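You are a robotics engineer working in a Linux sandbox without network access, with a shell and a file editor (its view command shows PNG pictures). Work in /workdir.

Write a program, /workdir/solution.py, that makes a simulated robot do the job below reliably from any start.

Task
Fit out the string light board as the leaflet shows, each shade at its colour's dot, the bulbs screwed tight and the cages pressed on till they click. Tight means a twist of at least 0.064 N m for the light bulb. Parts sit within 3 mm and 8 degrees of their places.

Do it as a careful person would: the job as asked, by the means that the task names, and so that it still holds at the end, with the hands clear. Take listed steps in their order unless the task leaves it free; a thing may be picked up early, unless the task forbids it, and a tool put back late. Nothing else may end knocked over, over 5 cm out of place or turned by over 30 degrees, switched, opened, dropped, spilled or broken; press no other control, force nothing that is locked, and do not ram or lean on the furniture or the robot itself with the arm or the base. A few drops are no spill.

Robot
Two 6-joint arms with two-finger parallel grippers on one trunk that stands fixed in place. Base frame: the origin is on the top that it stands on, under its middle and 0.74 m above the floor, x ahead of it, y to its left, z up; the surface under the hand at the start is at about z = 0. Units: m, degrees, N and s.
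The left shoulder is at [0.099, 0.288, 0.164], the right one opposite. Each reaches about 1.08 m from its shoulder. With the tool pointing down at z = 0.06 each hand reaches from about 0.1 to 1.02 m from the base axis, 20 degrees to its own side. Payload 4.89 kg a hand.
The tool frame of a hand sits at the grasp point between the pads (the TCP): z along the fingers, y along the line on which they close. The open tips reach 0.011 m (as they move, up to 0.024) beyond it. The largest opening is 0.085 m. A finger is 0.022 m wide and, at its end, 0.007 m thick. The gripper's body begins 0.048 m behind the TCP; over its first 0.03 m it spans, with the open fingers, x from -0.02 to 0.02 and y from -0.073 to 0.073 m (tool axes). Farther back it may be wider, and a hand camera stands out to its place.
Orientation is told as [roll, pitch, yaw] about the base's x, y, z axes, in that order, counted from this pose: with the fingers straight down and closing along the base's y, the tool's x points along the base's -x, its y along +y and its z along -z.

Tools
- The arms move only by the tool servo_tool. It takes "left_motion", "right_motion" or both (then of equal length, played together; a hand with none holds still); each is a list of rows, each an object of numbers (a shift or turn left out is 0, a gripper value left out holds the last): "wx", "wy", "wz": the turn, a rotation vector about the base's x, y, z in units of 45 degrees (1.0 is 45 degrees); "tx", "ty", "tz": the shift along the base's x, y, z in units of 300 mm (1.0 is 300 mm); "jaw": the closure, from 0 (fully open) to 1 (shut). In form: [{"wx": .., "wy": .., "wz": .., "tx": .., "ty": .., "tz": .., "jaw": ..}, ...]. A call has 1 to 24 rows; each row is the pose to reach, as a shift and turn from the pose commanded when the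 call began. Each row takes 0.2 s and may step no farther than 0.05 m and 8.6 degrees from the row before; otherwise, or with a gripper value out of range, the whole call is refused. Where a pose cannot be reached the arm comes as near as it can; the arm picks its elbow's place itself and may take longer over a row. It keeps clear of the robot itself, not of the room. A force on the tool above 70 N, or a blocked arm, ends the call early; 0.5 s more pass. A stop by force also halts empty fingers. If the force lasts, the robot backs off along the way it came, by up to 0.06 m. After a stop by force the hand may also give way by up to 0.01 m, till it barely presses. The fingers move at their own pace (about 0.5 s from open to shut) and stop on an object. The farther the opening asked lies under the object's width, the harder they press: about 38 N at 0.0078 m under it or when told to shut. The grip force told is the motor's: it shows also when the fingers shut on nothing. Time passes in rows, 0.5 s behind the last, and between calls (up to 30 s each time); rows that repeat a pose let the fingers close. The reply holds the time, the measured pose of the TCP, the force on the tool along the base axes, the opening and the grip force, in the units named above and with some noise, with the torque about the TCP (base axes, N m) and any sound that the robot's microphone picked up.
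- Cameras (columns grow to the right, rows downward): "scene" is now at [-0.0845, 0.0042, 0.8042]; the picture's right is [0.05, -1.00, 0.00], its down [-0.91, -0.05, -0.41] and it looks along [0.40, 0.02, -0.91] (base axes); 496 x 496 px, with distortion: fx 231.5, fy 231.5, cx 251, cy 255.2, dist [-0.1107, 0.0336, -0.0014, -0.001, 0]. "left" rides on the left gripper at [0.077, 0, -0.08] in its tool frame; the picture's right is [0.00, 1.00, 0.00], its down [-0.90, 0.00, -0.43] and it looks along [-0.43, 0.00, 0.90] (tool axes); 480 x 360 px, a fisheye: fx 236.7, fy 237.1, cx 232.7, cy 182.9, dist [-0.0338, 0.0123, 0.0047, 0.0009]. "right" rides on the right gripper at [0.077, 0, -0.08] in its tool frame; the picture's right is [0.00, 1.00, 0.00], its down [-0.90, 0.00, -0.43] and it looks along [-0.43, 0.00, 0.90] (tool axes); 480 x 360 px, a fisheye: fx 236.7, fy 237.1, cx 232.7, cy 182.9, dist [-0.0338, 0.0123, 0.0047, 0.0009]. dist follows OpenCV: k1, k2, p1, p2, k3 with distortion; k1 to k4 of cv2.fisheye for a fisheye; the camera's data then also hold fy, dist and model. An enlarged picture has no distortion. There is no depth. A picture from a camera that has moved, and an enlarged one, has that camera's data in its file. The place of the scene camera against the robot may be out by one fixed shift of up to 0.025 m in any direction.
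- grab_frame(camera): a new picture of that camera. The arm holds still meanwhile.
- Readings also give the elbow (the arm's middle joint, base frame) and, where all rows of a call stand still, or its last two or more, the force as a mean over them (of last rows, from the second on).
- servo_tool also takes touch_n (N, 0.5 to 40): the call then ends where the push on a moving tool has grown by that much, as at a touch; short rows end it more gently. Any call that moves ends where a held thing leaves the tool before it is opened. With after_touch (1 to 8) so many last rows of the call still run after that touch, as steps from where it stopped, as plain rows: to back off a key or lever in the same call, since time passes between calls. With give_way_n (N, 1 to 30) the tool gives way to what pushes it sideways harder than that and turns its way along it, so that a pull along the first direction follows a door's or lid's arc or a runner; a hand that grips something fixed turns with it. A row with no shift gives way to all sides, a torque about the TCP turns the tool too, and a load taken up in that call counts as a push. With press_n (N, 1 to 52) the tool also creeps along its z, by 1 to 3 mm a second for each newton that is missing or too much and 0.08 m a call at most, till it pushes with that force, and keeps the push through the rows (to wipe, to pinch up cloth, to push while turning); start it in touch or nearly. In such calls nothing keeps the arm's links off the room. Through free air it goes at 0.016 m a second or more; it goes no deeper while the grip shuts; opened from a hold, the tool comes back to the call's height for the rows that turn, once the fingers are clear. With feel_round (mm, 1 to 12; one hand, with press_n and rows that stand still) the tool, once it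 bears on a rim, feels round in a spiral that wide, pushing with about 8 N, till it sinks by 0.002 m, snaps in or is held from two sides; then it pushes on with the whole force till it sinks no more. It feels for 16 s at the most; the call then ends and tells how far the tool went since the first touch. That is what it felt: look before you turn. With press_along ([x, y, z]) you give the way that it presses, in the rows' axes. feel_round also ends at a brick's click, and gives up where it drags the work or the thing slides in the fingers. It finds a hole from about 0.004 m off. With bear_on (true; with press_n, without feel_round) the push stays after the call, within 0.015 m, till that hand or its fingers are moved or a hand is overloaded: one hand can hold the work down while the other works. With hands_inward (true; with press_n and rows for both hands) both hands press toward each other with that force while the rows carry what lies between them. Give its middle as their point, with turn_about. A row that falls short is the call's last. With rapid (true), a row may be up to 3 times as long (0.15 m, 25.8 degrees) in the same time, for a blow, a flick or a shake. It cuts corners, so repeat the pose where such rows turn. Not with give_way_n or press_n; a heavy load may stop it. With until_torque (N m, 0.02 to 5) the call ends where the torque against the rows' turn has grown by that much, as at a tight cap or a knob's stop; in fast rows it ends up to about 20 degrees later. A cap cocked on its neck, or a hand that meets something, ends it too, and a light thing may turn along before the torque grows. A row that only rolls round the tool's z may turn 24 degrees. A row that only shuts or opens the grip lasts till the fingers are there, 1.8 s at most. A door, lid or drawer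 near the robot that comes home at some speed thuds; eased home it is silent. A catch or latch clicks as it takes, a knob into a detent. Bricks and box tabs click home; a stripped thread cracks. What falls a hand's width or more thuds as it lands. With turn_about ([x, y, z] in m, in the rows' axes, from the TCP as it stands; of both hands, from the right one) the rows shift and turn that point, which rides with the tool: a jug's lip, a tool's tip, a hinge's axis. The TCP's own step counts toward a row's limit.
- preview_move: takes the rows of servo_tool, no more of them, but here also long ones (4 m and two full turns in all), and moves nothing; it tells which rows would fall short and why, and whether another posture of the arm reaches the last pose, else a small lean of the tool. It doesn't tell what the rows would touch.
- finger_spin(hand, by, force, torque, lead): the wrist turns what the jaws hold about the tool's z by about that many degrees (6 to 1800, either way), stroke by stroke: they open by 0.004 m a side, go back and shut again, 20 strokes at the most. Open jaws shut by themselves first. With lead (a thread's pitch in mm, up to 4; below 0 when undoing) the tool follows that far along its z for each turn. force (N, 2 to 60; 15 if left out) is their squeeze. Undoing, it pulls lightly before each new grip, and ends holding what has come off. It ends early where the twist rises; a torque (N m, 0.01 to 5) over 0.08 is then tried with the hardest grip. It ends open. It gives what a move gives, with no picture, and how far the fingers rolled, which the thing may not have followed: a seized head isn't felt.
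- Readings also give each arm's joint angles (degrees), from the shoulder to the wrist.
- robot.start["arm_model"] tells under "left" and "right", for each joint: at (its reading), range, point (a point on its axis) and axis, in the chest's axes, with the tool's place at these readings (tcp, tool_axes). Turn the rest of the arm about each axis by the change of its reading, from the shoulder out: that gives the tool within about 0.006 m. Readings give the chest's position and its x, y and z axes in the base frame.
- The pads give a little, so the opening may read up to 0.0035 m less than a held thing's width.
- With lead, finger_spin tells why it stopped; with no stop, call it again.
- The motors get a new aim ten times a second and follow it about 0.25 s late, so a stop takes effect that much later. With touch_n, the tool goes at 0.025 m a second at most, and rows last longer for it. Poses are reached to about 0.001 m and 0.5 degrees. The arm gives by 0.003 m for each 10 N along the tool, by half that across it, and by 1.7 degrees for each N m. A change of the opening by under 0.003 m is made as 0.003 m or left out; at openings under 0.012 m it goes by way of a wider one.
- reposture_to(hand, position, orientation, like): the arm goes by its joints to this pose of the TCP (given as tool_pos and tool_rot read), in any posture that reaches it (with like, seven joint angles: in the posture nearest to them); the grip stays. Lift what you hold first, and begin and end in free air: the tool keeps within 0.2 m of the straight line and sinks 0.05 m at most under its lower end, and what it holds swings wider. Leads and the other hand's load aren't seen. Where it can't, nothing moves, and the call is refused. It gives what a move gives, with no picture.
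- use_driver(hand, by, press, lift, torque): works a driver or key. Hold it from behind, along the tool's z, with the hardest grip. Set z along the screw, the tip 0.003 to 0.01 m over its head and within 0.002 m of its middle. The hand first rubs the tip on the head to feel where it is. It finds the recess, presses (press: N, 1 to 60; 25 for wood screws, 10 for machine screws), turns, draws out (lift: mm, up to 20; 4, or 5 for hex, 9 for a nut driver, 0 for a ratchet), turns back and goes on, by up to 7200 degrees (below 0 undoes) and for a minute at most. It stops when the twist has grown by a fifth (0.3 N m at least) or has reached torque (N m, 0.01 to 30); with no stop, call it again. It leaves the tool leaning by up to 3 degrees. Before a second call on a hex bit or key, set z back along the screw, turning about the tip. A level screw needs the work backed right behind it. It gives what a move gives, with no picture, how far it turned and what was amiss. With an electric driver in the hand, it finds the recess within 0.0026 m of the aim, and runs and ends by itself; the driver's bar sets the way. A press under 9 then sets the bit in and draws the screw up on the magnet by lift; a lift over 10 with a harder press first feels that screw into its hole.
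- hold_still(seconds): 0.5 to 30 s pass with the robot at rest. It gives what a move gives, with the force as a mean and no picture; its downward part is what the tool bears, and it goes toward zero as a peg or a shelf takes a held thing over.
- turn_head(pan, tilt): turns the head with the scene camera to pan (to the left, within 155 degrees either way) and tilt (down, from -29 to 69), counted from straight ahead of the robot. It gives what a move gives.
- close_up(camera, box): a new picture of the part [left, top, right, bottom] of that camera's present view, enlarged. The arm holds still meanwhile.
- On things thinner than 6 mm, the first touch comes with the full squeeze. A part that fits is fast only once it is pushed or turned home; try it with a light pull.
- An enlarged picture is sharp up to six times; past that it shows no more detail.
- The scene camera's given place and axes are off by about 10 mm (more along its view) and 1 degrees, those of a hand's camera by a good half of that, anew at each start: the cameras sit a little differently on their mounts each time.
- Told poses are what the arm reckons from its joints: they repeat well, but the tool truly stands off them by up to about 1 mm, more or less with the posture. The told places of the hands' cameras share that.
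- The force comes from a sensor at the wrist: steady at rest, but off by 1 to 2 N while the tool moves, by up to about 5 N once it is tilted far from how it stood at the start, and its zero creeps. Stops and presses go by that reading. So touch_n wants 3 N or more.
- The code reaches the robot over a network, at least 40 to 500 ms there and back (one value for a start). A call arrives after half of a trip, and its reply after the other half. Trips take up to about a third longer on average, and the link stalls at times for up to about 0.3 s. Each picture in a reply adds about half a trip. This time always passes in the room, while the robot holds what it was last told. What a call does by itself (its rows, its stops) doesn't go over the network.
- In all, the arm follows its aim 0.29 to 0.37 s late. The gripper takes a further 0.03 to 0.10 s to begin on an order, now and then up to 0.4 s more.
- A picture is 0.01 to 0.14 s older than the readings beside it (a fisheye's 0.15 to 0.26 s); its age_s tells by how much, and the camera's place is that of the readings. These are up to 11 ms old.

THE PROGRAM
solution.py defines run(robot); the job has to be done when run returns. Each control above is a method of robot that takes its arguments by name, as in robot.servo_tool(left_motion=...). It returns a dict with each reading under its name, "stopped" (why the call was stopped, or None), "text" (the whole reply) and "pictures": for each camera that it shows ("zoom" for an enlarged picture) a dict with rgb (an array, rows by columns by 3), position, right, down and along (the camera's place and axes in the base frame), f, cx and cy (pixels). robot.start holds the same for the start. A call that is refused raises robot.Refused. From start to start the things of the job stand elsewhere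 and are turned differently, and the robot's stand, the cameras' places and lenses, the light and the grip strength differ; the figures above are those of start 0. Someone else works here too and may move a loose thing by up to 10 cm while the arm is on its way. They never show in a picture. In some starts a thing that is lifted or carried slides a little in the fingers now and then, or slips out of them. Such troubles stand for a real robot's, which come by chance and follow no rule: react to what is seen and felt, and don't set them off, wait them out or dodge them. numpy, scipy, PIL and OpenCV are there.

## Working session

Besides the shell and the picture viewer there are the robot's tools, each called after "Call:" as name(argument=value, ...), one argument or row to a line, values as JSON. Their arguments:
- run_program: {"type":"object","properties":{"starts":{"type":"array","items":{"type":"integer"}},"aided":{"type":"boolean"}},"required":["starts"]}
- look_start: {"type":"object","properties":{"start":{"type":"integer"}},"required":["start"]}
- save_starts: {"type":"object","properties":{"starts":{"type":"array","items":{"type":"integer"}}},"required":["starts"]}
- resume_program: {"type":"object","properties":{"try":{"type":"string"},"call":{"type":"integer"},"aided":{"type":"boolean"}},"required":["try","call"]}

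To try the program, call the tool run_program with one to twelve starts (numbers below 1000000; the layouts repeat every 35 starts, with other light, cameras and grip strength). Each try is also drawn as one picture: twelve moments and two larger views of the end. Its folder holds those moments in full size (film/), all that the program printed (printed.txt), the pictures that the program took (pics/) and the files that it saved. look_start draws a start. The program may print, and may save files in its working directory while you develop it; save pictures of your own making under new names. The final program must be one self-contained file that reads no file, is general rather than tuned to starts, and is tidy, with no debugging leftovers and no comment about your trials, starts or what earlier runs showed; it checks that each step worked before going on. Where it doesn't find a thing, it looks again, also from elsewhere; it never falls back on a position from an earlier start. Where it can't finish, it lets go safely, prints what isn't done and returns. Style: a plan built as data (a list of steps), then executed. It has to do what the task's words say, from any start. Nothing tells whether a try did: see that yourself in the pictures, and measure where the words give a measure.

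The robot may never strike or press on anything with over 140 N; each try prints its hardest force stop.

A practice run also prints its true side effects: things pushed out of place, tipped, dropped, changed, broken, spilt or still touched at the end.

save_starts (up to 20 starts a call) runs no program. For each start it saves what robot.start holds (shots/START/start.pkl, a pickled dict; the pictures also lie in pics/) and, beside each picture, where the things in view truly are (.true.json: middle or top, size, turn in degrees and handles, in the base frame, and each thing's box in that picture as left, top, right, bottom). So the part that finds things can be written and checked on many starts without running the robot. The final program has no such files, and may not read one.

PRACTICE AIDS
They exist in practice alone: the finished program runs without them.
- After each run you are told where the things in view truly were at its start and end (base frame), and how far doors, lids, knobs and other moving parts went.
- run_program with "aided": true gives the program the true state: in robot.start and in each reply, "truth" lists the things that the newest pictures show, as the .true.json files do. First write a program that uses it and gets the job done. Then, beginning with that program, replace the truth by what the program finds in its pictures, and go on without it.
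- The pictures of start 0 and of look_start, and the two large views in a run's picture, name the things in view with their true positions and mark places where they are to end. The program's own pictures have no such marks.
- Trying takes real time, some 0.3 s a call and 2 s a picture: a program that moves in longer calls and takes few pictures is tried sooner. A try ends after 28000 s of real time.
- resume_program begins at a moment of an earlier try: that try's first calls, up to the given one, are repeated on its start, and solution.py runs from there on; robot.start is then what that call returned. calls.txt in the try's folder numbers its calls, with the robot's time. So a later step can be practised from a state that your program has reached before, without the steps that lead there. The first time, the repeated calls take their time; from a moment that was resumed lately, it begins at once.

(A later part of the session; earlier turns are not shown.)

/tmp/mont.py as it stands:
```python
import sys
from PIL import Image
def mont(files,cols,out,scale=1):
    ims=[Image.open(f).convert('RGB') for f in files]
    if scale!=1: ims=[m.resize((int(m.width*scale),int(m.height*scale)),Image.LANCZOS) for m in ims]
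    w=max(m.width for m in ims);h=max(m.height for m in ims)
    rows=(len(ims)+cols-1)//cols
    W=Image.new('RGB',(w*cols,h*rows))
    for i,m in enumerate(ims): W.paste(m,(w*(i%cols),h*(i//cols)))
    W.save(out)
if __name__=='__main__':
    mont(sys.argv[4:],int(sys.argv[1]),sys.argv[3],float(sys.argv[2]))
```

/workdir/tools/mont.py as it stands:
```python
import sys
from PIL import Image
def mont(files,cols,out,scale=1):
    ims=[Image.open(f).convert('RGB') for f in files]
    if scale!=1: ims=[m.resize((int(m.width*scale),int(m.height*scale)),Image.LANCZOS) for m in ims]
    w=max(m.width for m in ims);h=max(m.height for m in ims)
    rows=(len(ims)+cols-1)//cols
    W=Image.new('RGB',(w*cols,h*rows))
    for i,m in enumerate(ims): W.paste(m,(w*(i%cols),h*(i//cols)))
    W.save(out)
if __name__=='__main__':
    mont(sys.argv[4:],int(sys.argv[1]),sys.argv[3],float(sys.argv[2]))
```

Call:
run_program(
  starts=[12,13,14,15,16,17,18,19,35,37,41,44],
  aided=true,
)

```text
start 12: the program ran to its end; ended at 1411 s after 705 calls; force stops 0; side effects: none; picture: runs/025_start12/film.png
truly, at the start (base frame, m): light board middle [0.37, -0.07, 0.031], turned -90.0 degrees; sealing ring middle [0.25, 0.049, 0.004], turned -165.0 degrees; red shade middle [0.239, -0.366, 0.009], turned 54.0 degrees; sealing ring middle [0.249, -0.062, 0.004], turned 159.0 degrees; yellow shade middle [0.205, 0.154, 0.009], turned -85.0 degrees; sealing ring middle [0.149, -0.025, 0.004], turned 57.0 degrees; green shade middle [0.154, 0.234, 0.009], turned 99.0 degrees; sealing ring middle [0.272, -0.139, 0.004], turned 143.0 degrees; blue shade middle [0.254, -0.279, 0.009], turned -90.0 degrees; sealing ring middle [0.165, -0.195, 0.004], turned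 96.0 degrees; pink shade middle [0.223, 0.321, 0.009], turned -156.0 degrees; light bulb middle [0.461, 0.11, 0.019], turned -114.0 degrees; bulb cage middle [0.483, 0.263, 0.025], turned -30.0 degrees; light bulb middle [0.48, -0.012, 0.044], turned -90.0 degrees; bulb cage middle [0.362, 0.303, 0.025], turned -27.0 degrees; light bulb middle [0.48, -0.07, 0.044], turned -90.0 degrees
truly, at the end (base frame, m): light board middle [0.366, -0.065, 0.031], turned -89.0 degrees; sealing ring middle [0.362, 0.104, 0.049], turned 0.0 degrees; red shade middle [0.363, 0.106, 0.062], turned 155.0 degrees; sealing ring middle [0.364, 0.027, 0.049], turned 158.0 degrees; yellow shade middle [0.364, 0.027, 0.062], turned -83.0 degrees; sealing ring middle [0.367, -0.129, 0.049], turned 24.0 degrees; green shade middle [0.365, -0.05, 0.062], turned -133.0 degrees; sealing ring middle [0.366, -0.052, 0.049], turned 141.0 degrees; blue shade middle [0.368, -0.129, 0.062], turned -105.0 degrees; sealing ring middle [0.369, -0.208, 0.049], turned 45.0 degrees; pink shade middle [0.368, -0.206, 0.062], turned -174.0 degrees; light bulb middle [0.461, 0.11, 0.019], turned -114.0 degrees; bulb cage middle [0.365, -0.05, 0.095], turned 151.0 degrees; light bulb middle [0.364, 0.027, 0.08], turned -18.0 degrees; bulb cage middle [0.362, 0.303, 0.025], turned -27.0 degrees; light bulb middle [0.366, -0.051, 0.08], turned -88.0 degrees
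put_on: stopped in row 16 (left hand): the held thing left the tool; the commanded pose is now the measured one
put_on: the fingers met something on the way in
put_on: the fingers met something on the way in
put_on: the fingers met something on the way in
put_on: the fingers met something on the way in
put_on: the fingers met something on the way in
put_on: the fingers met something on the way in
put_on: the fingers met something on the way in
put_on: the fingers met something on the way in
Not done: put_on the bulb at the pink dot
Not done: tighten the bulb at the pink dot
Not done: put_on the cage at the pink dot
Not done: press the cage at the pink dot
calls 705 t 1411 pics 114 cpu 106

start 13: the program ran to its end; ended at 1517 s after 712 calls; force stops 0; side effects: none; picture: runs/025_start13/film.png
truly, at the start (base frame, m): light board middle [0.332, -0.132, 0.031], turned -88.0 degrees; sealing ring middle [0.207, -0.011, 0.004], turned -10.0 degrees; red shade middle [0.205, -0.422, 0.009], turned 155.0 degrees; sealing ring middle [0.092, 0.005, 0.004], turned 61.0 degrees; yellow shade middle [0.226, 0.146, 0.009], turned -83.0 degrees; sealing ring middle [0.224, -0.073, 0.004], turned -97.0 degrees; green shade middle [0.2, 0.241, 0.009], turned -82.0 degrees; sealing ring middle [0.229, -0.164, 0.004], turned 145.0 degrees; blue shade middle [0.219, -0.29, 0.009], turned -108.0 degrees; sealing ring middle [0.103, -0.157, 0.004], turned -37.0 degrees; pink shade middle [0.193, 0.372, 0.009], turned -68.0 degrees; light bulb middle [0.433, 0.008, 0.044], turned -93.0 degrees; bulb cage middle [0.29, 0.229, 0.025], turned -179.0 degrees; light bulb middle [0.43, -0.05, 0.044], turned -93.0 degrees; bulb cage middle [0.394, 0.265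, 0.025], turned -2.0 degrees; light bulb middle [0.428, -0.108, 0.044], turned -93.0 degrees
truly, at the end (base frame, m): light board middle [0.333, -0.118, 0.031], turned -88.0 degrees; sealing ring middle [0.331, -0.026, 0.049], turned 15.0 degrees; red shade middle [0.329, 0.052, 0.062], turned -34.0 degrees; yellow shade middle [0.331, -0.025, 0.062], turned -94.0 degrees; sealing ring middle [0.334, -0.104, 0.049], turned -87.0 degrees; green shade middle [0.334, -0.104, 0.062], turned -49.0 degrees; sealing ring middle [0.328, 0.051, 0.049], turned -43.0 degrees; blue shade middle [0.335, -0.181, 0.062], turned -110.0 degrees; sealing ring middle [0.335, -0.183, 0.049], turned -43.0 degrees; pink shade middle [0.337, -0.259, 0.062], turned 133.0 degrees; light bulb middle [0.328, 0.052, 0.08], turned -153.0 degrees; bulb cage middle [0.331, -0.025, 0.095], turned 2.0 degrees; light bulb middle [0.333, -0.104, 0.08], turned -153.0 degrees; bulb cage middle [0.335, -0.181, 0.095], turned 153.0 degrees; light bulb middle [0.335, -0.182, 0.08], turned -153.0 degrees; bulb cage middle [0.329, 0.052, 0.095], turned -133.0 degrees
The board is fitted out.
calls 712 t 1516 pics 104 cpu 120

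start 14: the program ran to its end; ended at 1285 s after 668 calls; force stops 0; side effects: none; picture: runs/025_start14/film.png
truly, at the start (base frame, m): light board middle [0.32, -0.12, 0.031], turned -90.0 degrees; sealing ring middle [0.22, -0.014, 0.004], turned 140.0 degrees; red shade middle [0.314, -0.566, 0.009], turned -80.0 degrees; sealing ring middle [0.07, -0.142, 0.004], turned -61.0 degrees; yellow shade middle [0.198, 0.079, 0.009], turned 5.0 degrees; sealing ring middle [0.137, -0.17, 0.004], turned -91.0 degrees; green shade middle [0.171, 0.179, 0.009], turned -78.0 degrees; sealing ring middle [0.203, -0.102, 0.004], turned -118.0 degrees; blue shade middle [0.197, -0.321, 0.009], turned -80.0 degrees; sealing ring middle [0.078, -0.224, 0.004], turned 147.0 degrees; pink shade middle [0.068, 0.253, 0.009], turned 47.0 degrees; light bulb middle [0.43, 0.016, 0.044], turned -96.0 degrees; bulb cage middle [0.285, 0.178, 0.025], turned -8.0 degrees; light bulb middle [0.424, -0.042, 0.044], turned -96.0 degrees; bulb cage middle [0.425, 0.298, 0.025], turned -138.0 degrees; light bulb middle [0.418, -0.1, 0.044], turned -96.0 degrees
truly, at the end (base frame, m): light board middle [0.319, -0.109, 0.031], turned -91.0 degrees; sealing ring middle [0.32, -0.018, 0.049], turned 148.0 degrees; red shade middle [0.321, 0.061, 0.062], turned -20.0 degrees; sealing ring middle [0.319, -0.095, 0.049], turned -90.0 degrees; yellow shade middle [0.32, -0.016, 0.062], turned 3.0 degrees; sealing ring middle [0.318, -0.174, 0.049], turned -91.0 degrees; green shade middle [0.319, -0.094, 0.062], turned -85.0 degrees; sealing ring middle [0.322, 0.06, 0.049], turned -101.0 degrees; blue shade middle [0.318, -0.172, 0.062], turned 93.0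 degrees; sealing ring middle [0.317, -0.252, 0.049], turned 137.0 degrees; pink shade middle [0.068, 0.253, 0.009], turned 47.0 degrees; light bulb middle [0.321, 0.061, 0.08], turned -154.0 degrees; bulb cage middle [0.319, -0.094, 0.095], turned 151.0 degrees; light bulb middle [0.32, -0.017, 0.08], turned -157.0 degrees; bulb cage middle [0.318, -0.172, 0.095], turned -1.0 degrees; light bulb middle [0.318, -0.173, 0.08], turned -92.0 degrees
put_on: stopped in row 11 (left hand): the held thing left the tool; the commanded pose is now the measured one
put_on: the left arm fell short
put_on: the left arm fell short
put_on: the left arm fell short
put_on: the left arm fell short
put_on: the left arm fell short
put_on: the left arm fell short
put_on: the left arm fell short
put_on: the left arm fell short
Not done: put_on the ring at the pink dot
Not done: put_on the shade at the pink dot
Not done: put_on the bulb at the pink dot
Not done: tighten the bulb at the pink dot
Not done: put_on the cage at the pink dot
Not done: press the cage at the pink dot
calls 668 t 1285 pics 107 cpu 60

start 15: the program ran to its end; ended at 1499 s after 762 calls; force stops 0; side effects: none; picture: runs/025_start15/film.png
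truly, at the start (base frame, m): light board middle [0.37, 0.03, 0.031], turned -90.0 degrees; sealing ring middle [0.271, 0.156, 0.004], turned -21.0 degrees; red shade middle [0.125, -0.263, 0.009], turned 157.0 degrees; sealing ring middle [0.258, 0.069, 0.004], turned 116.0 degrees; yellow shade middle [0.277, 0.24, 0.009], turned -87.0 degrees; sealing ring middle [0.181, 0.156, 0.004], turned 88.0 degrees; green shade middle [0.247, 0.35, 0.009], turned -23.0 degrees; sealing ring middle [0.198, -0.028, 0.004], turned -141.0 degrees; blue shade middle [0.223, -0.193, 0.009], turned -104.0 degrees; sealing ring middle [0.271, -0.063, 0.004], turned -94.0 degrees; pink shade middle [0.342, 0.392, 0.009], turned -122.0 degrees; light bulb middle [0.487, 0.215, 0.019], turned 122.0 degrees; bulb cage middle [0.438, 0.361, 0.025], turned -17.0 degrees; light bulb middle [0.48, 0.088, 0.044], turned -90.0 degrees; bulb cage middle [0.398, 0.492, 0.025], turned -26.0 degrees; light bulb middle [0.48, 0.03, 0.044], turned -90.0 degrees
truly, at the end (base frame, m): light board middle [0.37, 0.042, 0.031], turned -91.0 degrees; sealing ring middle [0.372, 0.133, 0.049], turned -27.0 degrees; red shade middle [0.374, 0.211, 0.062], turned -135.0 degrees; sealing ring middle [0.374, 0.211, 0.049], turned -75.0 degrees; yellow shade middle [0.372, 0.134, 0.062], turned -58.0 degrees; sealing ring middle [0.367, -0.1, 0.049], turned 145.0 degrees; green shade middle [0.37, 0.056, 0.062], turned -51.0 degrees; sealing ring middle [0.37, 0.055, 0.049], turned -136.0 degrees; blue shade middle [0.369, -0.022, 0.062], turned 159.0 degrees; sealing ring middle [0.369, -0.021, 0.049], turned -90.0 degrees; pink shade middle [0.367, -0.1, 0.062], turned -124.0 degrees; light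 bulb middle [0.368, -0.022, 0.08], turned -1.0 degrees; bulb cage middle [0.372, 0.134, 0.095], turned 149.0 degrees; light bulb middle [0.372, 0.134, 0.08], turned -85.0 degrees; bulb cage middle [0.367, -0.1, 0.095], turned 89.0 degrees; light bulb middle [0.374, 0.212, 0.08], turned -162.0 degrees
The board is fitted out.
calls 762 t 1498 pics 107 cpu 48

start 16: the program ran to its end; ended at 1538 s after 724 calls; force stops 0; side effects: none; picture: runs/025_start16/film.png
truly, at the start (base frame, m): light board middle [0.37, 0.03, 0.031], turned -90.0 degrees; sealing ring middle [0.262, 0.037, 0.004], turned 8.0 degrees; red shade middle [0.15, -0.29, 0.009], turned 35.0 degrees; sealing ring middle [0.275, 0.131, 0.004], turned -121.0 degrees; yellow shade middle [0.259, 0.246, 0.009], turned -111.0 degrees; sealing ring middle [0.211, 0.132, 0.004], turned -9.0 degrees; green shade middle [0.312, 0.358, 0.009], turned -104.0 degrees; sealing ring middle [0.205, -0.118, 0.004], turned -3.0 degrees; blue shade middle [0.247, -0.201, 0.009], turned -141.0 degrees; sealing ring middle [0.277, -0.081, 0.004], turned 67.0 degrees; light bulb middle [0.478, 0.164, 0.044], turned -86.0 degrees; bulb cage middle [0.417, 0.371, 0.025], turned 129.0 degrees; light bulb middle [0.482, 0.106, 0.044], turned -86.0 degrees; bulb cage middle [0.425, 0.47, 0.025], turned -1.0 degrees; light bulb middle [0.487, 0.048, 0.044], turned -86.0 degrees; bulb cage middle [0.464, 0.26, 0.038], turned -88.0 degrees
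truly, at the end (base frame, m): light board middle [0.369, 0.039, 0.031], turned -90.0 degrees; sealing ring middle [0.37, 0.052, 0.049], turned 2.0 degrees; red shade middle [0.37, 0.21, 0.062], turned 127.0 degrees; sealing ring middle [0.37, 0.208, 0.049], turned 42.0 degrees; yellow shade middle [0.37, 0.131, 0.062], turned -111.0 degrees; sealing ring middle [0.37, 0.13, 0.049], turned -3.0 degrees; green shade middle [0.37, 0.054, 0.062], turned -104.0 degrees; sealing ring middle [0.369, -0.102, 0.049], turned -10.0 degrees; blue shade middle [0.37, -0.025, 0.062], turned -141.0 degrees; sealing ring middle [0.369, -0.025, 0.049], turned 65.0 degrees; pink shade middle [0.37, -0.102, 0.062], turned 4.0 degrees; light bulb middle [0.37, 0.131, 0.08], turned -76.0 degrees; bulb cage middle [0.37, 0.131, 0.095], turned -5.0 degrees; light bulb middle [0.37, 0.209, 0.08], turned -56.0 degrees; bulb cage middle [0.37, -0.025, 0.095], turned -179.0 degrees; light bulb middle [0.369, 0.053, 0.08], turned -8.0 degrees
The board is fitted out.
calls 724 t 1537 pics 106 cpu 80

start 17: the program ran to its end; ended at 1208 s after 568 calls; force stops 0; side effects: sl holder is still touched; picture: runs/025_start17/film.png
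truly, at the start (base frame, m): light board middle [0.356, -0.058, 0.031], turned -88.0 degrees; sealing ring middle [0.167, 0.137, 0.004], turned 71.0 degrees; red shade middle [0.08, -0.235, 0.009], turned -39.0 degrees; sealing ring middle [0.254, 0.001, 0.004], turned -22.0 degrees; yellow shade middle [0.265, 0.135, 0.009], turned -90.0 degrees; sealing ring middle [0.26, -0.19, 0.004], turned -94.0 degrees; green shade middle [0.234, 0.232, 0.009], turned 76.0 degrees; sealing ring middle [0.238, -0.127, 0.004], turned -75.0 degrees; blue shade middle [0.231, -0.303, 0.009], turned -1.0 degrees; sealing ring middle [0.079, -0.127, 0.004], turned -3.0 degrees; pink shade middle [0.172, 0.331, 0.009], turned -73.0 degrees; light bulb middle [0.475, 0.101, 0.018], turned 82.0 degrees; bulb cage middle [0.395, 0.28, 0.038], turned -68.0 degrees; light bulb middle [0.48, -0.012, 0.044], turned -90.0 degrees; bulb cage middle [0.286, 0.32, 0.025], turned -45.0 degrees; light bulb middle [0.48, -0.07, 0.044], turned -90.0 degrees
truly, at the end (base frame, m): light board middle [0.36, -0.065, 0.031], turned -89.0 degrees; sealing ring middle [0.36, -0.128, 0.049], turned 87.0 degrees; red shade middle [0.358, 0.104, 0.062], turned -70.0 degrees; sealing ring middle [0.358, 0.104, 0.049], turned 157.0 degrees; yellow shade middle [0.359, 0.026, 0.062], turned -91.0 degrees; sealing ring middle [0.362, -0.206, 0.049], turned -93.0 degrees; green shade middle [0.36, -0.052, 0.062], turned 145.0 degrees; sealing ring middle [0.36, -0.051, 0.049], turned -26.0 degrees; blue shade middle [0.361, -0.129, 0.062], turned -71.0 degrees; sealing ring middle [0.359, 0.025, 0.049], turned 1.0 degrees; pink shade middle [0.361, -0.207, 0.062], turned -34.0 degrees; light bulb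 middle [0.475, 0.101, 0.018], turned 82.0 degrees; bulb cage middle [0.395, 0.28, 0.038], turned -68.0 degrees; light bulb middle [0.358, 0.105, 0.08], turned -159.0 degrees; bulb cage middle [0.286, 0.32, 0.025], turned -45.0 degrees; light bulb middle [0.36, -0.051, 0.08], turned -85.0 degrees
put_on: the fingers met something on the way in
put_on: the fingers met something on the way in
put_on: the fingers met something on the way in
put_on: the fingers met something on the way in
put_on: the fingers met something on the way in
put_on: the fingers met something on the way in
put_on: the fingers met something on the way in
put_on: the fingers met something on the way in
put_on: the fingers met something on the way in
put_on: the fingers met something on the way in
put_on: the fingers met something on the way in
put_on: the fingers met something on the way in
put_on: the fingers met something on the way in
put_on: the fingers met something on the way in
ABORTED
calls 568 t 1208 pics 93 cpu 49

start 18: the program ran to its end; ended at 1658 s after 821 calls; force stops 0; side effects: none; picture: runs/025_start18/film.png
truly, at the start (base frame, m): light board middle [0.332, 0.062, 0.031], turned -91.0 degrees; sealing ring middle [0.236, 0.094, 0.004], turned -120.0 degrees; red shade middle [0.052, -0.201, 0.009], turned -107.0 degrees; sealing ring middle [0.163, 0.098, 0.004], turned 166.0 degrees; yellow shade middle [0.213, 0.236, 0.009], turned -109.0 degrees; sealing ring middle [0.221, -0.047, 0.004], turned -177.0 degrees; green shade middle [0.187, 0.381, 0.009], turned -67.0 degrees; sealing ring middle [0.149, -0.081, 0.004], turned -141.0 degrees; blue shade middle [0.248, -0.25, 0.009], turned -175.0 degrees; sealing ring middle [0.125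, 0.002, 0.004], turned 91.0 degrees; pink shade middle [0.317, 0.49, 0.009], turned -91.0 degrees; light bulb middle [0.431, 0.148, 0.044], turned -92.0 degrees; bulb cage middle [0.406, 0.351, 0.025], turned 36.0 degrees; light bulb middle [0.429, 0.09, 0.044], turned -92.0 degrees; bulb cage middle [0.294, 0.393, 0.025], turned -16.0 degrees; light bulb middle [0.427, 0.032, 0.044], turned -92.0 degrees
truly, at the end (base frame, m): light board middle [0.332, 0.065, 0.031], turned -92.0 degrees; sealing ring middle [0.33, 0.002, 0.049], turned -121.0 degrees; red shade middle [0.338, 0.236, 0.062], turned -169.0 degrees; sealing ring middle [0.332, 0.079, 0.049], turned 133.0 degrees; yellow shade middle [0.335, 0.157, 0.062], turned -50.0 degrees; sealing ring middle [0.338, 0.236, 0.049], turned 178.0 degrees; green shade middle [0.331, 0.08, 0.062], turned 133.0 degrees; sealing ring middle [0.335, 0.156, 0.049], turned -137.0 degrees; blue shade middle [0.33, 0.002, 0.062], turned 174.0 degrees; sealing ring middle [0.328, -0.076, 0.049], turned -95.0 degrees; pink shade middle [0.328, -0.076, 0.062], turned -164.0 degrees; light bulb middle [0.33, 0.002, 0.08], turned -86.0 degrees; bulb cage middle [0.331, 0.08, 0.095], turned 180.0 degrees; light bulb middle [0.332, 0.079, 0.08], turned -163.0 degrees; bulb cage middle [0.328, -0.076, 0.095], turned -4.0 degrees; light bulb middle [0.337, 0.235, 0.08], turned -22.0 degrees
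put_on: the fingers didn't find the ring
put_on: the ring is not where it was seen
put_on: stopped in row 4 (right hand): the held thing left the tool; the commanded pose is now the measured one
The board is fitted out.
calls 821 t 1658 pics 123 cpu 104

start 19: the program ran to its end; ended at 1198 s after 677 calls; force stops 0; side effects: none; picture: runs/025_start19/film.png
truly, at the start (base frame, m): light board middle [0.37, -0.07, 0.031], turned -90.0 degrees; sealing ring middle [0.256, 0.132, 0.004], turned -86.0 degrees; red shade middle [0.24, -0.345, 0.009], turned -122.0 degrees; sealing ring middle [0.273, 0.022, 0.004], turned 110.0 degrees; yellow shade middle [0.145, 0.127, 0.009], turned -166.0 degrees; sealing ring middle [0.262, -0.09, 0.004], turned 109.0 degrees; green shade middle [0.314, 0.231, 0.009], turned 107.0 degrees; sealing ring middle [0.127, -0.153, 0.004], turned 88.0 degrees; blue shade middle [0.147, -0.245, 0.009], turned -152.0 degrees; sealing ring middle [0.286, -0.233, 0.004], turned -170.0 degrees; pink shade middle [0.212, 0.325, 0.009], turned -114.0 degrees; light bulb middle [0.472, 0.013, 0.044], turned -86.0 degrees; bulb cage middle [0.413, 0.265, 0.038], turned -87.0 degrees; light bulb middle [0.476, -0.045, 0.044], turned -86.0 degrees; bulb cage middle [0.308, 0.337, 0.025], turned -13.0 degrees; light bulb middle [0.48, -0.103, 0.044], turned -86.0 degrees
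truly, at the end (base frame, m): light board middle [0.371, -0.067, 0.031], turned -90.0 degrees; sealing ring middle [0.371, 0.025, 0.049], turned -84.0 degrees; red shade middle [0.371, 0.103, 0.062], turned -104.0 degrees; sealing ring middle [0.372, 0.102, 0.049], turned -85.0 degrees; yellow shade middle [0.371, 0.026, 0.062], turned -167.0 degrees; sealing ring middle [0.371, -0.054, 0.049], turned 107.0 degrees; green shade middle [0.372, -0.053, 0.062], turned 100.0 degrees; sealing ring middle [0.37, -0.132, 0.049], turned 90.0 degrees; blue shade middle [0.371, -0.131, 0.062], turned -152.0 degrees; sealing ring middle [0.37, -0.21, 0.049], turned -177.0 degrees; pink shade middle [0.37, -0.209, 0.062], turned -113.0 degrees; light bulb middle [0.371, 0.103, 0.08], turned -26.0 degrees; bulb cage middle [0.371, 0.103, 0.095], turned -147.0 degrees; light bulb middle [0.371, -0.053, 0.08], turned -26.0 degrees; bulb cage middle [0.371, -0.131, 0.095], turned 0.0 degrees; light bulb middle [0.37, -0.131, 0.08], turned -87.0 degrees
put_on: the fingers met something on the way in
put_on: the fingers met something on the way in
put_on: the fingers met something on the way in
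put_on: the fingers met something on the way in
put_on: the fingers met something on the way in
put_on: the fingers met something on the way in
put_on: the fingers met something on the way in
put_on: the fingers met something on the way in
Not done: put_on the bulb at the pink dot
Not done: tighten the bulb at the pink dot
Not done: put_on the cage at the pink dot
Not done: press the cage at the pink dot
calls 677 t 1198 pics 104 cpu 64

start 35: the program ran to its end; ended at 1544 s after 773 calls; force stops 0; side effects: none; picture: runs/025_start35/film.png
truly, at the start (base frame, m): light board middle [0.338, 0.057, 0.031], turned -91.0 degrees; sealing ring middle [0.199, 0.174, 0.004], turned -112.0 degrees; red shade middle [0.198, -0.208, 0.009], turned -7.0 degrees; sealing ring middle [0.103, 0.125, 0.004], turned 17.0 degrees; yellow shade middle [0.142, 0.256, 0.009], turned 106.0 degrees; sealing ring middle [0.233, 0.102, 0.004], turned -74.0 degrees; green shade middle [0.203, 0.369, 0.009], turned 36.0 degrees; sealing ring middle [0.103, 0.061, 0.004], turned -142.0 degrees; blue shade middle [0.218, -0.053, 0.009], turned 46.0 degrees; sealing ring middle [0.14, -0.003, 0.004], turned -78.0 degrees; pink shade middle [0.292, 0.47, 0.009], turned -51.0 degrees; light bulb middle [0.441, 0.149, 0.044], turned -92.0 degrees; bulb cage middle [0.315, 0.335, 0.038], turned -90.0 degrees; light bulb middle [0.439, 0.091, 0.044], turned -92.0 degrees; bulb cage middle [0.457, 0.383, 0.025], turned 37.0 degrees; light bulb middle [0.437, 0.033, 0.044], turned -92.0 degrees
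truly, at the end (base frame, m): light board middle [0.331, 0.063, 0.031], turned -92.0 degrees; sealing ring middle [0.332, 0.077, 0.049], turned -122.0 degrees; red shade middle [0.337, 0.233, 0.062], turned -70.0 degrees; sealing ring middle [0.335, 0.155, 0.049], turned 56.0 degrees; yellow shade middle [0.333, 0.155, 0.062], turned 113.0 degrees; sealing ring middle [0.337, 0.232, 0.049], turned 93.0 degrees; green shade middle [0.332, 0.077, 0.062], turned -96.0 degrees; sealing ring middle [0.327, -0.079, 0.049], turned -18.0 degrees; blue shade middle [0.33, -0.002, 0.062], turned 43.0 degrees; sealing ring middle [0.329, -0.001, 0.049], turned 66.0 degrees; pink shade middle [0.327, -0.079, 0.062], turned -93.0 degrees; light bulb middle [0.334, 0.155, 0.08], turned -21.0 degrees; bulb cage middle [0.337, 0.233, 0.095], turned -80.0 degrees; light bulb middle [0.331, 0.077, 0.08], turned -93.0 degrees; bulb cage middle [0.333, 0.155, 0.095], turned -179.0 degrees; light bulb middle [0.336, 0.233, 0.08], turned -21.0 degrees
put_on: the shade caught on the way down
put_on: the shade caught on the way down
The board is fitted out.
calls 773 t 1544 pics 110 cpu 50

start 37: the program ran to its end; ended at 1418 s after 722 calls; force stops 0; side effects: none; picture: runs/025_start37/film.png
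truly, at the start (base frame, m): light board middle [0.37, -0.07, 0.031], turned -90.0 degrees; sealing ring middle [0.103, -0.017, 0.004], turned -71.0 degrees; red shade middle [0.23, -0.425, 0.009], turned 158.0 degrees; sealing ring middle [0.194, -0.031, 0.004], turned -128.0 degrees; yellow shade middle [0.207, 0.159, 0.009], turned 95.0 degrees; sealing ring middle [0.27, -0.033, 0.004], turned 141.0 degrees; green shade middle [0.254, 0.236, 0.009], turned -87.0 degrees; sealing ring middle [0.274, -0.13, 0.004], turned 16.0 degrees; blue shade middle [0.24, -0.275, 0.009], turned -110.0 degrees; sealing ring middle [0.182, -0.118, 0.004], turned -82.0 degrees; pink shade middle [0.128, 0.266, 0.009], turned -111.0 degrees; light bulb middle [0.469, 0.101, 0.019], turned 158.0 degrees; bulb cage middle [0.365, 0.235, 0.038], turned -90.0 degrees; light bulb middle [0.468, -0.029, 0.044], turned -89.0 degrees; bulb cage middle [0.343, 0.301, 0.025], turned 176.0 degrees; light bulb middle [0.469, -0.087, 0.044], turned -89.0 degrees
truly, at the end (base frame, m): light board middle [0.367, -0.051, 0.031], turned -90.0 degrees; sealing ring middle [0.366, -0.193, 0.049], turned -73.0 degrees; red shade middle [0.368, 0.12, 0.062], turned 165.0 degrees; sealing ring middle [0.368, 0.04, 0.049], turned -133.0 degrees; yellow shade middle [0.368, 0.042, 0.062], turned 86.0 degrees; sealing ring middle [0.368, 0.118, 0.049], turned -44.0 degrees; green shade middle [0.368, -0.037, 0.062], turned -90.0 degrees; sealing ring middle [0.367, -0.037, 0.049], turned 16.0 degrees; blue shade middle [0.368, -0.114, 0.062], turned 180.0 degrees; sealing ring middle [0.367, -0.115, 0.049], turned -92.0 degrees; pink shade middle [0.366, -0.193, 0.062], turned 100.0 degrees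; light bulb middle [0.366, -0.193, 0.08], turned 1.0 degrees; bulb cage middle [0.368, 0.042, 0.095], turned -18.0 degrees; light bulb middle [0.367, 0.041, 0.08], turned -155.0 degrees; bulb cage middle [0.368, -0.114, 0.095], turned 0.0 degrees; light bulb middle [0.367, -0.037, 0.08], turned -157.0 degrees
The board is fitted out.
calls 722 t 1418 pics 104 cpu 52

start 41: the program ran to its end; ended at 1649 s after 770 calls; force stops 0; side effects: none; picture: runs/025_start41/film.png
truly, at the start (base frame, m): light board middle [0.37, 0.03, 0.031], turned -90.0 degrees; sealing ring middle [0.144, 0.12, 0.004], turned 145.0 degrees; red shade middle [0.241, -0.289, 0.009], turned 27.0 degrees; sealing ring middle [0.253, 0.069, 0.004], turned 103.0 degrees; yellow shade middle [0.148, 0.213, 0.009], turned 153.0 degrees; sealing ring middle [0.164, -0.001, 0.004], turned -88.0 degrees; green shade middle [0.228, 0.328, 0.009], turned -86.0 degrees; sealing ring middle [0.229, -0.032, 0.004], turned -43.0 degrees; blue shade middle [0.262, -0.146, 0.009], turned 140.0 degrees; sealing ring middle [0.141, -0.131, 0.004], turned 32.0 degrees; pink shade middle [0.223, 0.454, 0.009], turned 150.0 degrees; light bulb middle [0.454, 0.2, 0.019], turned -114.0 degrees; bulb cage middle [0.372, 0.33, 0.025], turned -93.0 degrees; light bulb middle [0.427, 0.077, 0.028], turned 100.0 degrees; bulb cage middle [0.358, 0.471, 0.025], turned -118.0 degrees; light bulb middle [0.482, 0.019, 0.044], turned -91.0 degrees
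truly, at the end (base frame, m): light board middle [0.365, 0.031, 0.031], turned -90.0 degrees; sealing ring middle [0.365, 0.044, 0.049], turned 139.0 degrees; red shade middle [0.364, 0.202, 0.062], turned 27.0 degrees; sealing ring middle [0.364, 0.2, 0.049], turned -90.0 degrees; yellow shade middle [0.364, 0.124, 0.062], turned -117.0 degrees; sealing ring middle [0.365, -0.11, 0.049], turned -36.0 degrees; green shade middle [0.364, 0.046, 0.062], turned -105.0 degrees; sealing ring middle [0.365, 0.123, 0.049], turned -46.0 degrees; blue shade middle [0.365, -0.032, 0.062], turned 137.0 degrees; pink shade middle [0.365, -0.11, 0.062], turned 121.0 degrees; light bulb middle [0.365, -0.033, 0.08], turned -127.0 degrees; bulb cage middle [0.364, 0.046, 0.095], turned 0.0 degrees; light bulb middle [0.365, -0.111, 0.08], turned 117.0 degrees; bulb cage middle [0.364, 0.124, 0.095], turned 0.0 degrees; light bulb middle [0.364, 0.201, 0.08], turned -20.0 degrees; bulb cage middle [0.365, -0.11, 0.095], turned 11.0 degrees
The board is fitted out.
calls 770 t 1649 pics 110 cpu 50

start 44: the program ran to its end; ended at 1409 s after 773 calls; force stops 0; side effects: none; picture: runs/025_start44/film.png
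truly, at the start (base frame, m): light board middle [0.37, -0.07, 0.031], turned -90.0 degrees; sealing ring middle [0.272, 0.081, 0.004], turned 171.0 degrees; red shade middle [0.224, -0.402, 0.009], turned 56.0 degrees; sealing ring middle [0.139, -0.077, 0.004], turned 154.0 degrees; yellow shade middle [0.17, 0.146, 0.009], turned -42.0 degrees; sealing ring middle [0.265, -0.063, 0.004], turned -26.0 degrees; green shade middle [0.299, 0.273, 0.009], turned 178.0 degrees; sealing ring middle [0.265, -0.137, 0.004], turned -95.0 degrees; blue shade middle [0.167, -0.273, 0.009], turned 3.0 degrees; sealing ring middle [0.275, -0.238, 0.004], turned 139.0 degrees; pink shade middle [0.131, 0.302, 0.009], turned 180.0 degrees; light bulb middle [0.47, 0.114, 0.019], turned -1.0 degrees; bulb cage middle [0.39, 0.293, 0.025], turned 45.0 degrees; light bulb middle [0.467, -0.049, 0.044], turned -90.0 degrees; bulb cage middle [0.451, 0.385, 0.025], turned 10.0 degrees; light bulb middle [0.467, -0.107, 0.044], turned -90.0 degrees
truly, at the end (base frame, m): light board middle [0.357, -0.067, 0.031], turned -89.0 degrees; sealing ring middle [0.353, 0.102, 0.049], turned -33.0 degrees; red shade middle [0.353, 0.103, 0.062], turned -172.0 degrees; sealing ring middle [0.356, -0.053, 0.049], turned 153.0 degrees; yellow shade middle [0.356, 0.026, 0.062], turned -44.0 degrees; sealing ring middle [0.355, 0.024, 0.049], turned -27.0 degrees; green shade middle [0.355, -0.053, 0.062], turned 179.0 degrees; sealing ring middle [0.359, -0.132, 0.049], turned -90.0 degrees; blue shade middle [0.359, -0.132, 0.062], turned 4.0 degrees; sealing ring middle [0.36, -0.21, 0.049], turned 140.0 degrees; pink shade middle [0.359, -0.209, 0.062], turned 73.0 degrees; light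 bulb middle [0.359, -0.209, 0.08], turned 5.0 degrees; bulb cage middle [0.355, -0.053, 0.095], turned 124.0 degrees; light bulb middle [0.355, 0.025, 0.08], turned -17.0 degrees; bulb cage middle [0.359, -0.209, 0.095], turned 172.0 degrees; light bulb middle [0.356, -0.053, 0.08], turned -19.0 degrees
The board is fitted out.
calls 773 t 1409 pics 109 cpu 95
```

```bash
cd /workdir; for s in 12 19 17; do echo "#### $s"; grep -n -m1 -B16 -A12 "SETBACK the fingers met" runs/025_start$s/log.txt | cut -d- -f2- | sed -E 's/ +/ /g' | cut -c1-165; done
```

```text
#### 12
 546 1096.2 fit board sup0.98 moved(0.3,0.3) -0.03deg
 546 1096.2 sits bulb 3
 546 1096.2 fit bulb sup1.00 at(367.4,-128.1,80.1) tilt0.2 moved(-0.3,-0.0,0.0) err(1.4,-77.1,0.1) tilt0 yaw-88.0
 546 1096.2 -> True
 546 1096.2 === step 18
 546 1096.2 put_on bulb 4
 546 1096.2 fetch 
 546 1096.2 pick left part(458,109,19) tilt0 gap-5.4 open47 cost0.3 cpu0.1
 547 1100.3 . L 13r (448.7,92.8,91.3) (-0,0,60) w46.8 g0.1 F(1.1,-0.4,0.5) Tz0.000 
 547 1100.3 sight_part 
 548 1100.3 fit bulb sup1.00 at(460.4,109.9,19.2) tilt90.0 moved(2.4,0.9,0.6) err(-0.6,-0.1,0.2) tilt90 yaw-114.0
 548 1100.3 pick left part(461,110,19) tilt0 gap-2.8 open40 cost0.3 cpu0.1
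 549 1102.1 . L 1r (448.7,92.8,91.3) (-0,0,60) w39.9 g0.1 F(1.2,-0.5,0.7) Tz-0.010 
 549 1102.1 close_on 
 550 1103.2 . L 1r (453.0,92.4,90.9) (0,0,66) w39.9 g0.1 F(-0.1,-0.6,0.3) Tz-0.010 
 551 1106.1 . L 2r (453.1,92.5,47.3) (0,0,66) w39.9 g0.0 F(1.2,-0.5,1.4) Tz0.000 {'touch_n': 6} stopped in row 2 (left hand): the force on the tool changed by as muc
892: 551 1106.1 SETBACK the fingers met something on the way in
 551 1106.1 recover 
 552 1108.2 . L 6r (453.1,92.9,97.3) (0,0,66) w39.9 g0.0 F(0.2,-0.5,-0.1) Tz-0.020 
 552 1108.2 put_on bulb 4
 552 1108.2 fetch 
 552 1108.2 pick left part(461,110,19) tilt0 gap-2.8 open40 cost0.3 cpu0.1
 553 1109.7 . L 3r (453.2,92.9,91.1) (0,0,66) w39.9 g0.1 F(0.5,-0.7,0.2) Tz-0.010 
 553 1109.7 sight_part 
 554 1109.7 fit bulb sup1.00 at(460.3,109.9,18.8) tilt90.2 moved(-0.3,-0.3,0.3) err(-0.7,-0.1,-0.2) tilt90 yaw-114.0
 554 1109.7 pick left part(460,110,19) tilt0 gap-2.9 open40 cost0.3 cpu0.1
 555 1111.4 . L 1r (453.2,92.9,91.1) (0,0,66) w39.9 g0.0 F(0.3,-0.7,0.2) Tz-0.020 
 555 1111.4 close_on 
 556 1112.5 . L 1r (452.0,92.7,91.3) (-0,-0,66) w39.9 g0.0 F(0.3,-0.3,0.5) Tz-0.010 
#### 19
 517 914.4 fit board sup0.98 moved(0.2,-0.9) 0.03deg
 517 914.4 sits bulb 3
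 517 914.4 fit bulb sup1.00 at(370.3,-131.5,80.0) tilt0.1 moved(-0.3,-0.0,-0.1) err(0.3,-0.5,-0.0) tilt0 yaw-87.0
 517 914.4 -> True
 517 914.4 === step 18
 517 914.4 put_on bulb 4
 517 914.4 fetch 
 517 914.4 pick right part(497,-271,19) tilt0 gap1.5 open47 cost0.3 cpu0.1
 518 916.8 . R 7r (515.4,-271.1,90.7) (0,0,-0) w47.6 g0.1 F(-0.7,-0.2,1.7) Tz0.000 
 518 916.8 sight_part 
 519 916.8 fit bulb sup0.88 at(499.1,-267.2,19.8) tilt93.4 moved(2.1,3.8,1.2) err(129.1,-136.2,-60.2) tilt0 yaw-87.0
 519 916.8 pick right part(500,-267,19) tilt0 gap3.8 open47 cost0.3 cpu0.0
 520 918.0 . R 1r (515.4,-271.1,90.8) (0,0,-0) w47.6 g0.1 F(-0.7,0.1,1.4) Tz0.010 
 520 918.0 close_on 
 521 918.9 . R 1r (519.0,-266.0,90.9) (0,0,1) w47.6 g0.1 F(-0.2,0.2,0.7) Tz0.000 
 522 921.7 . R 2r (519.1,-265.8,46.5) (0,0,2) w47.6 g0.0 F(-0.6,-1.2,2.7) Tz0.020 {'touch_n': 6} stopped in row 2 (right hand): the force on the tool changed by as m
863: 522 921.7 SETBACK the fingers met something on the way in
 522 921.7 recover 
 523 923.7 . R 6r (519.3,-266.4,96.0) (0,0,2) w47.6 g0.1 F(-0.2,-0.2,1.1) Tz0.000 
 523 923.7 put_on bulb 4
 523 923.7 fetch 
 523 923.7 pick right part(500,-267,19) tilt0 gap-2.5 open47 cost0.3 cpu0.1
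 524 925.1 . R 3r (519.0,-266.5,91.4) (0,-0,1) w47.6 g0.1 F(0.1,-0.1,1.6) Tz0.020 
 524 925.1 sight_part 
 525 925.1 fit bulb sup0.81 at(499.1,-266.9,18.3) tilt90.2 moved(-0.7,0.0,-0.3) err(129.1,-135.9,-61.7) tilt0 yaw-87.0
 525 925.1 pick right part(499,-267,19) tilt0 gap-3.1 open47 cost0.3 cpu0.0
 526 926.3 . R 1r (519.0,-266.5,91.4) (0,-0,1) w47.6 g0.1 F(0.2,-0.1,1.5) Tz0.030 
 526 926.3 close_on 
 527 927.3 . R 1r (518.0,-266.6,91.5) (0,0,1) w47.6 g0.2 F(0.2,0.3,1.1) Tz0.010 
#### 17
 472 1017.1 === step 16
 472 1017.1 put_on bulb 3
 472 1017.1 fetch 
 472 1017.1 pick right part(475,101,19) tilt15 gap5.3 open40 cost0.3 cpu0.2
 473 1020.3 . R 7r (475.4,100.6,90.0) (-0,15,-15) w39.5 g0.0 F(-0.8,-0.3,-0.3) Tz-0.010 
 473 1020.3 sight_part 
 474 1020.3 fit bulb sup1.00 at(475.5,99.3,18.9) tilt93.6 moved(0.5,-1.7,0.4) err(0.5,-1.7,0.9) tilt90 yaw82.0
 474 1020.3 pick right part(475,99,19) tilt18 gap5.3 open40 cost0.3 cpu0.1
 475 1022.9 . R 4r (477.0,112.6,93.0) (-10,15,-10) w39.5 g0.0 F(-1.2,-0.6,-1.2) Tz-0.020 
 475 1022.9 sight_part 
 476 1022.9 fit bulb sup1.00 at(475.0,99.7,19.7) tilt92.3 moved(0.3,0.3,1.1) err(0.0,-1.3,1.7) tilt90 yaw82.0
 476 1022.9 pick right part(475,100,19) tilt18 gap5.4 open40 cost0.3 cpu0.1
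 477 1025.0 . R 1r (477.1,112.6,93.1) (-10,15,-10) w39.5 g0.1 F(-1.1,-0.6,-0.9) Tz0.000 
 477 1025.0 close_on 
 478 1026.2 . R 1r (478.2,112.8,93.0) (-11,14,-10) w39.5 g0.0 F(-0.5,-1.0,-1.1) Tz-0.030 
 479 1029.9 . R 2r (461.6,105.3,37.2) (-11,14,-10) w40.0 g0.1 F(0.1,-0.9,0.6) Tz-0.020 {'touch_n': 6} stopped in row 2 (right hand): the force on the tool changed by
791: 479 1029.9 SETBACK the fingers met something on the way in
 479 1029.9 recover 
 480 1032.1 . R 6r (475.7,111.8,84.2) (-11,15,-10) w39.5 g0.0 F(-0.2,-1.0,-0.4) Tz-0.050 
 480 1032.1 put_on bulb 3
 480 1032.1 fetch 
 480 1032.1 pick left part(475,100,19) tilt0 gap-0.7 open40 cost0.3 cpu0.2
 481 1038.4 . R 24r (139.5,-796.2,364.4) (-1,0,-62) w39.5 g0.2 F(-0.3,0.5,0.0) Tz0.010 
 482 1040.2 . R 4r (120.0,-850.3,380.2) (0,0,-60) w39.5 g0.1 F(-0.1,0.3,0.0) Tz0.000 
 483 1045.6 . L 21r (323.6,395.8,204.7) (-0,-0,-90) w40.3 g0.1 F(-0.6,-1.1,-1.5) Tz-0.040 
 484 1049.8 . L 16r (455.9,102.0,90.7) (-0,-0,173) w40.3 g0.0 F(0.0,-0.5,-0.9) Tz-0.030 
 484 1049.8 sight_part 
 485 1049.8 fit bulb sup1.00 at(473.7,100.3,18.6) tilt88.2 moved(-1.2,0.8,0.0) err(-1.3,-0.7,0.6) tilt90 yaw82.0
 485 1049.8 pick left part(474,100,19) tilt0 gap-0.9 open47 cost0.3 cpu0.1
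```

```bash
cd /workdir && python3 tools/mont.py 3 1.0 /tmp/m.png runs/025_start12/ov/0548_bulb.jpg runs/025_start19/ov/0519_bulb.jpg runs/025_start17/ov/0474_bulb.jpg runs/025_start12/ov/0554_bulb.jpg runs/025_start19/ov/0525_bulb.jpg runs/025_start17/ov/0485_bulb.jpg; python3 - <<'E'
import json,glob
for s in (12,19,17):
    T={}
    for f in glob.glob(f'/workdir/shots/{s}/pics/*.true.json'):
        d=json.load(open(f)); d=d if isinstance(d,list) else d.get('things',d)
        for t in d:
            if 'bulb' in t['name'] and 'cage' not in t['name'] or 'holder' in t['name'] or 'tray' in t['name']: T[str(t.get('centre'))]={k:v for k,v in t.items() if k!='box'}
    for t in T.values(): print(s,t)
E
```

```text
12 {'name': 'light bulb', 'centre': [0.461, 0.11, 0.019], 'size': [0.037, 0.037, 0.074], 'yaw': -114.0, 'tilt': 90, 'foot_top_z': [0.0, 0.037]}
12 {'name': 'light bulb', 'centre': [0.48, -0.012, 0.044], 'size': [0.037, 0.037, 0.074], 'yaw': -90.0, 'tilt': 0, 'foot_top_z': [0.007, 0.081]}
12 {'name': 'light bulb', 'centre': [0.48, -0.07, 0.044], 'size': [0.037, 0.037, 0.074], 'yaw': -90.0, 'tilt': 0, 'foot_top_z': [0.007, 0.081]}
19 {'name': 'light bulb', 'centre': [0.472, 0.013, 0.044], 'size': [0.037, 0.037, 0.074], 'yaw': -86.0, 'tilt': 0, 'foot_top_z': [0.007, 0.081]}
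19 {'name': 'light bulb', 'centre': [0.476, -0.045, 0.044], 'size': [0.037, 0.037, 0.074], 'yaw': -86.0, 'tilt': 0, 'foot_top_z': [0.007, 0.081]}
19 {'name': 'light bulb', 'centre': [0.48, -0.103, 0.044], 'size': [0.037, 0.037, 0.074], 'yaw': -86.0, 'tilt': 0, 'foot_top_z': [0.007, 0.081]}
17 {'name': 'light bulb', 'centre': [0.475, 0.101, 0.018], 'size': [0.037, 0.037, 0.074], 'yaw': 82.0, 'tilt': 90, 'foot_top_z': [-0.005, 0.041]}
17 {'name': 'light bulb', 'centre': [0.48, -0.012, 0.044], 'size': [0.037, 0.037, 0.074], 'yaw': -90.0, 'tilt': 0, 'foot_top_z': [0.007, 0.081]}
17 {'name': 'light bulb', 'centre': [0.48, -0.07, 0.044], 'size': [0.037, 0.037, 0.074], 'yaw': -90.0, 'tilt': 0, 'foot_top_z': [0.007, 0.081]}
```

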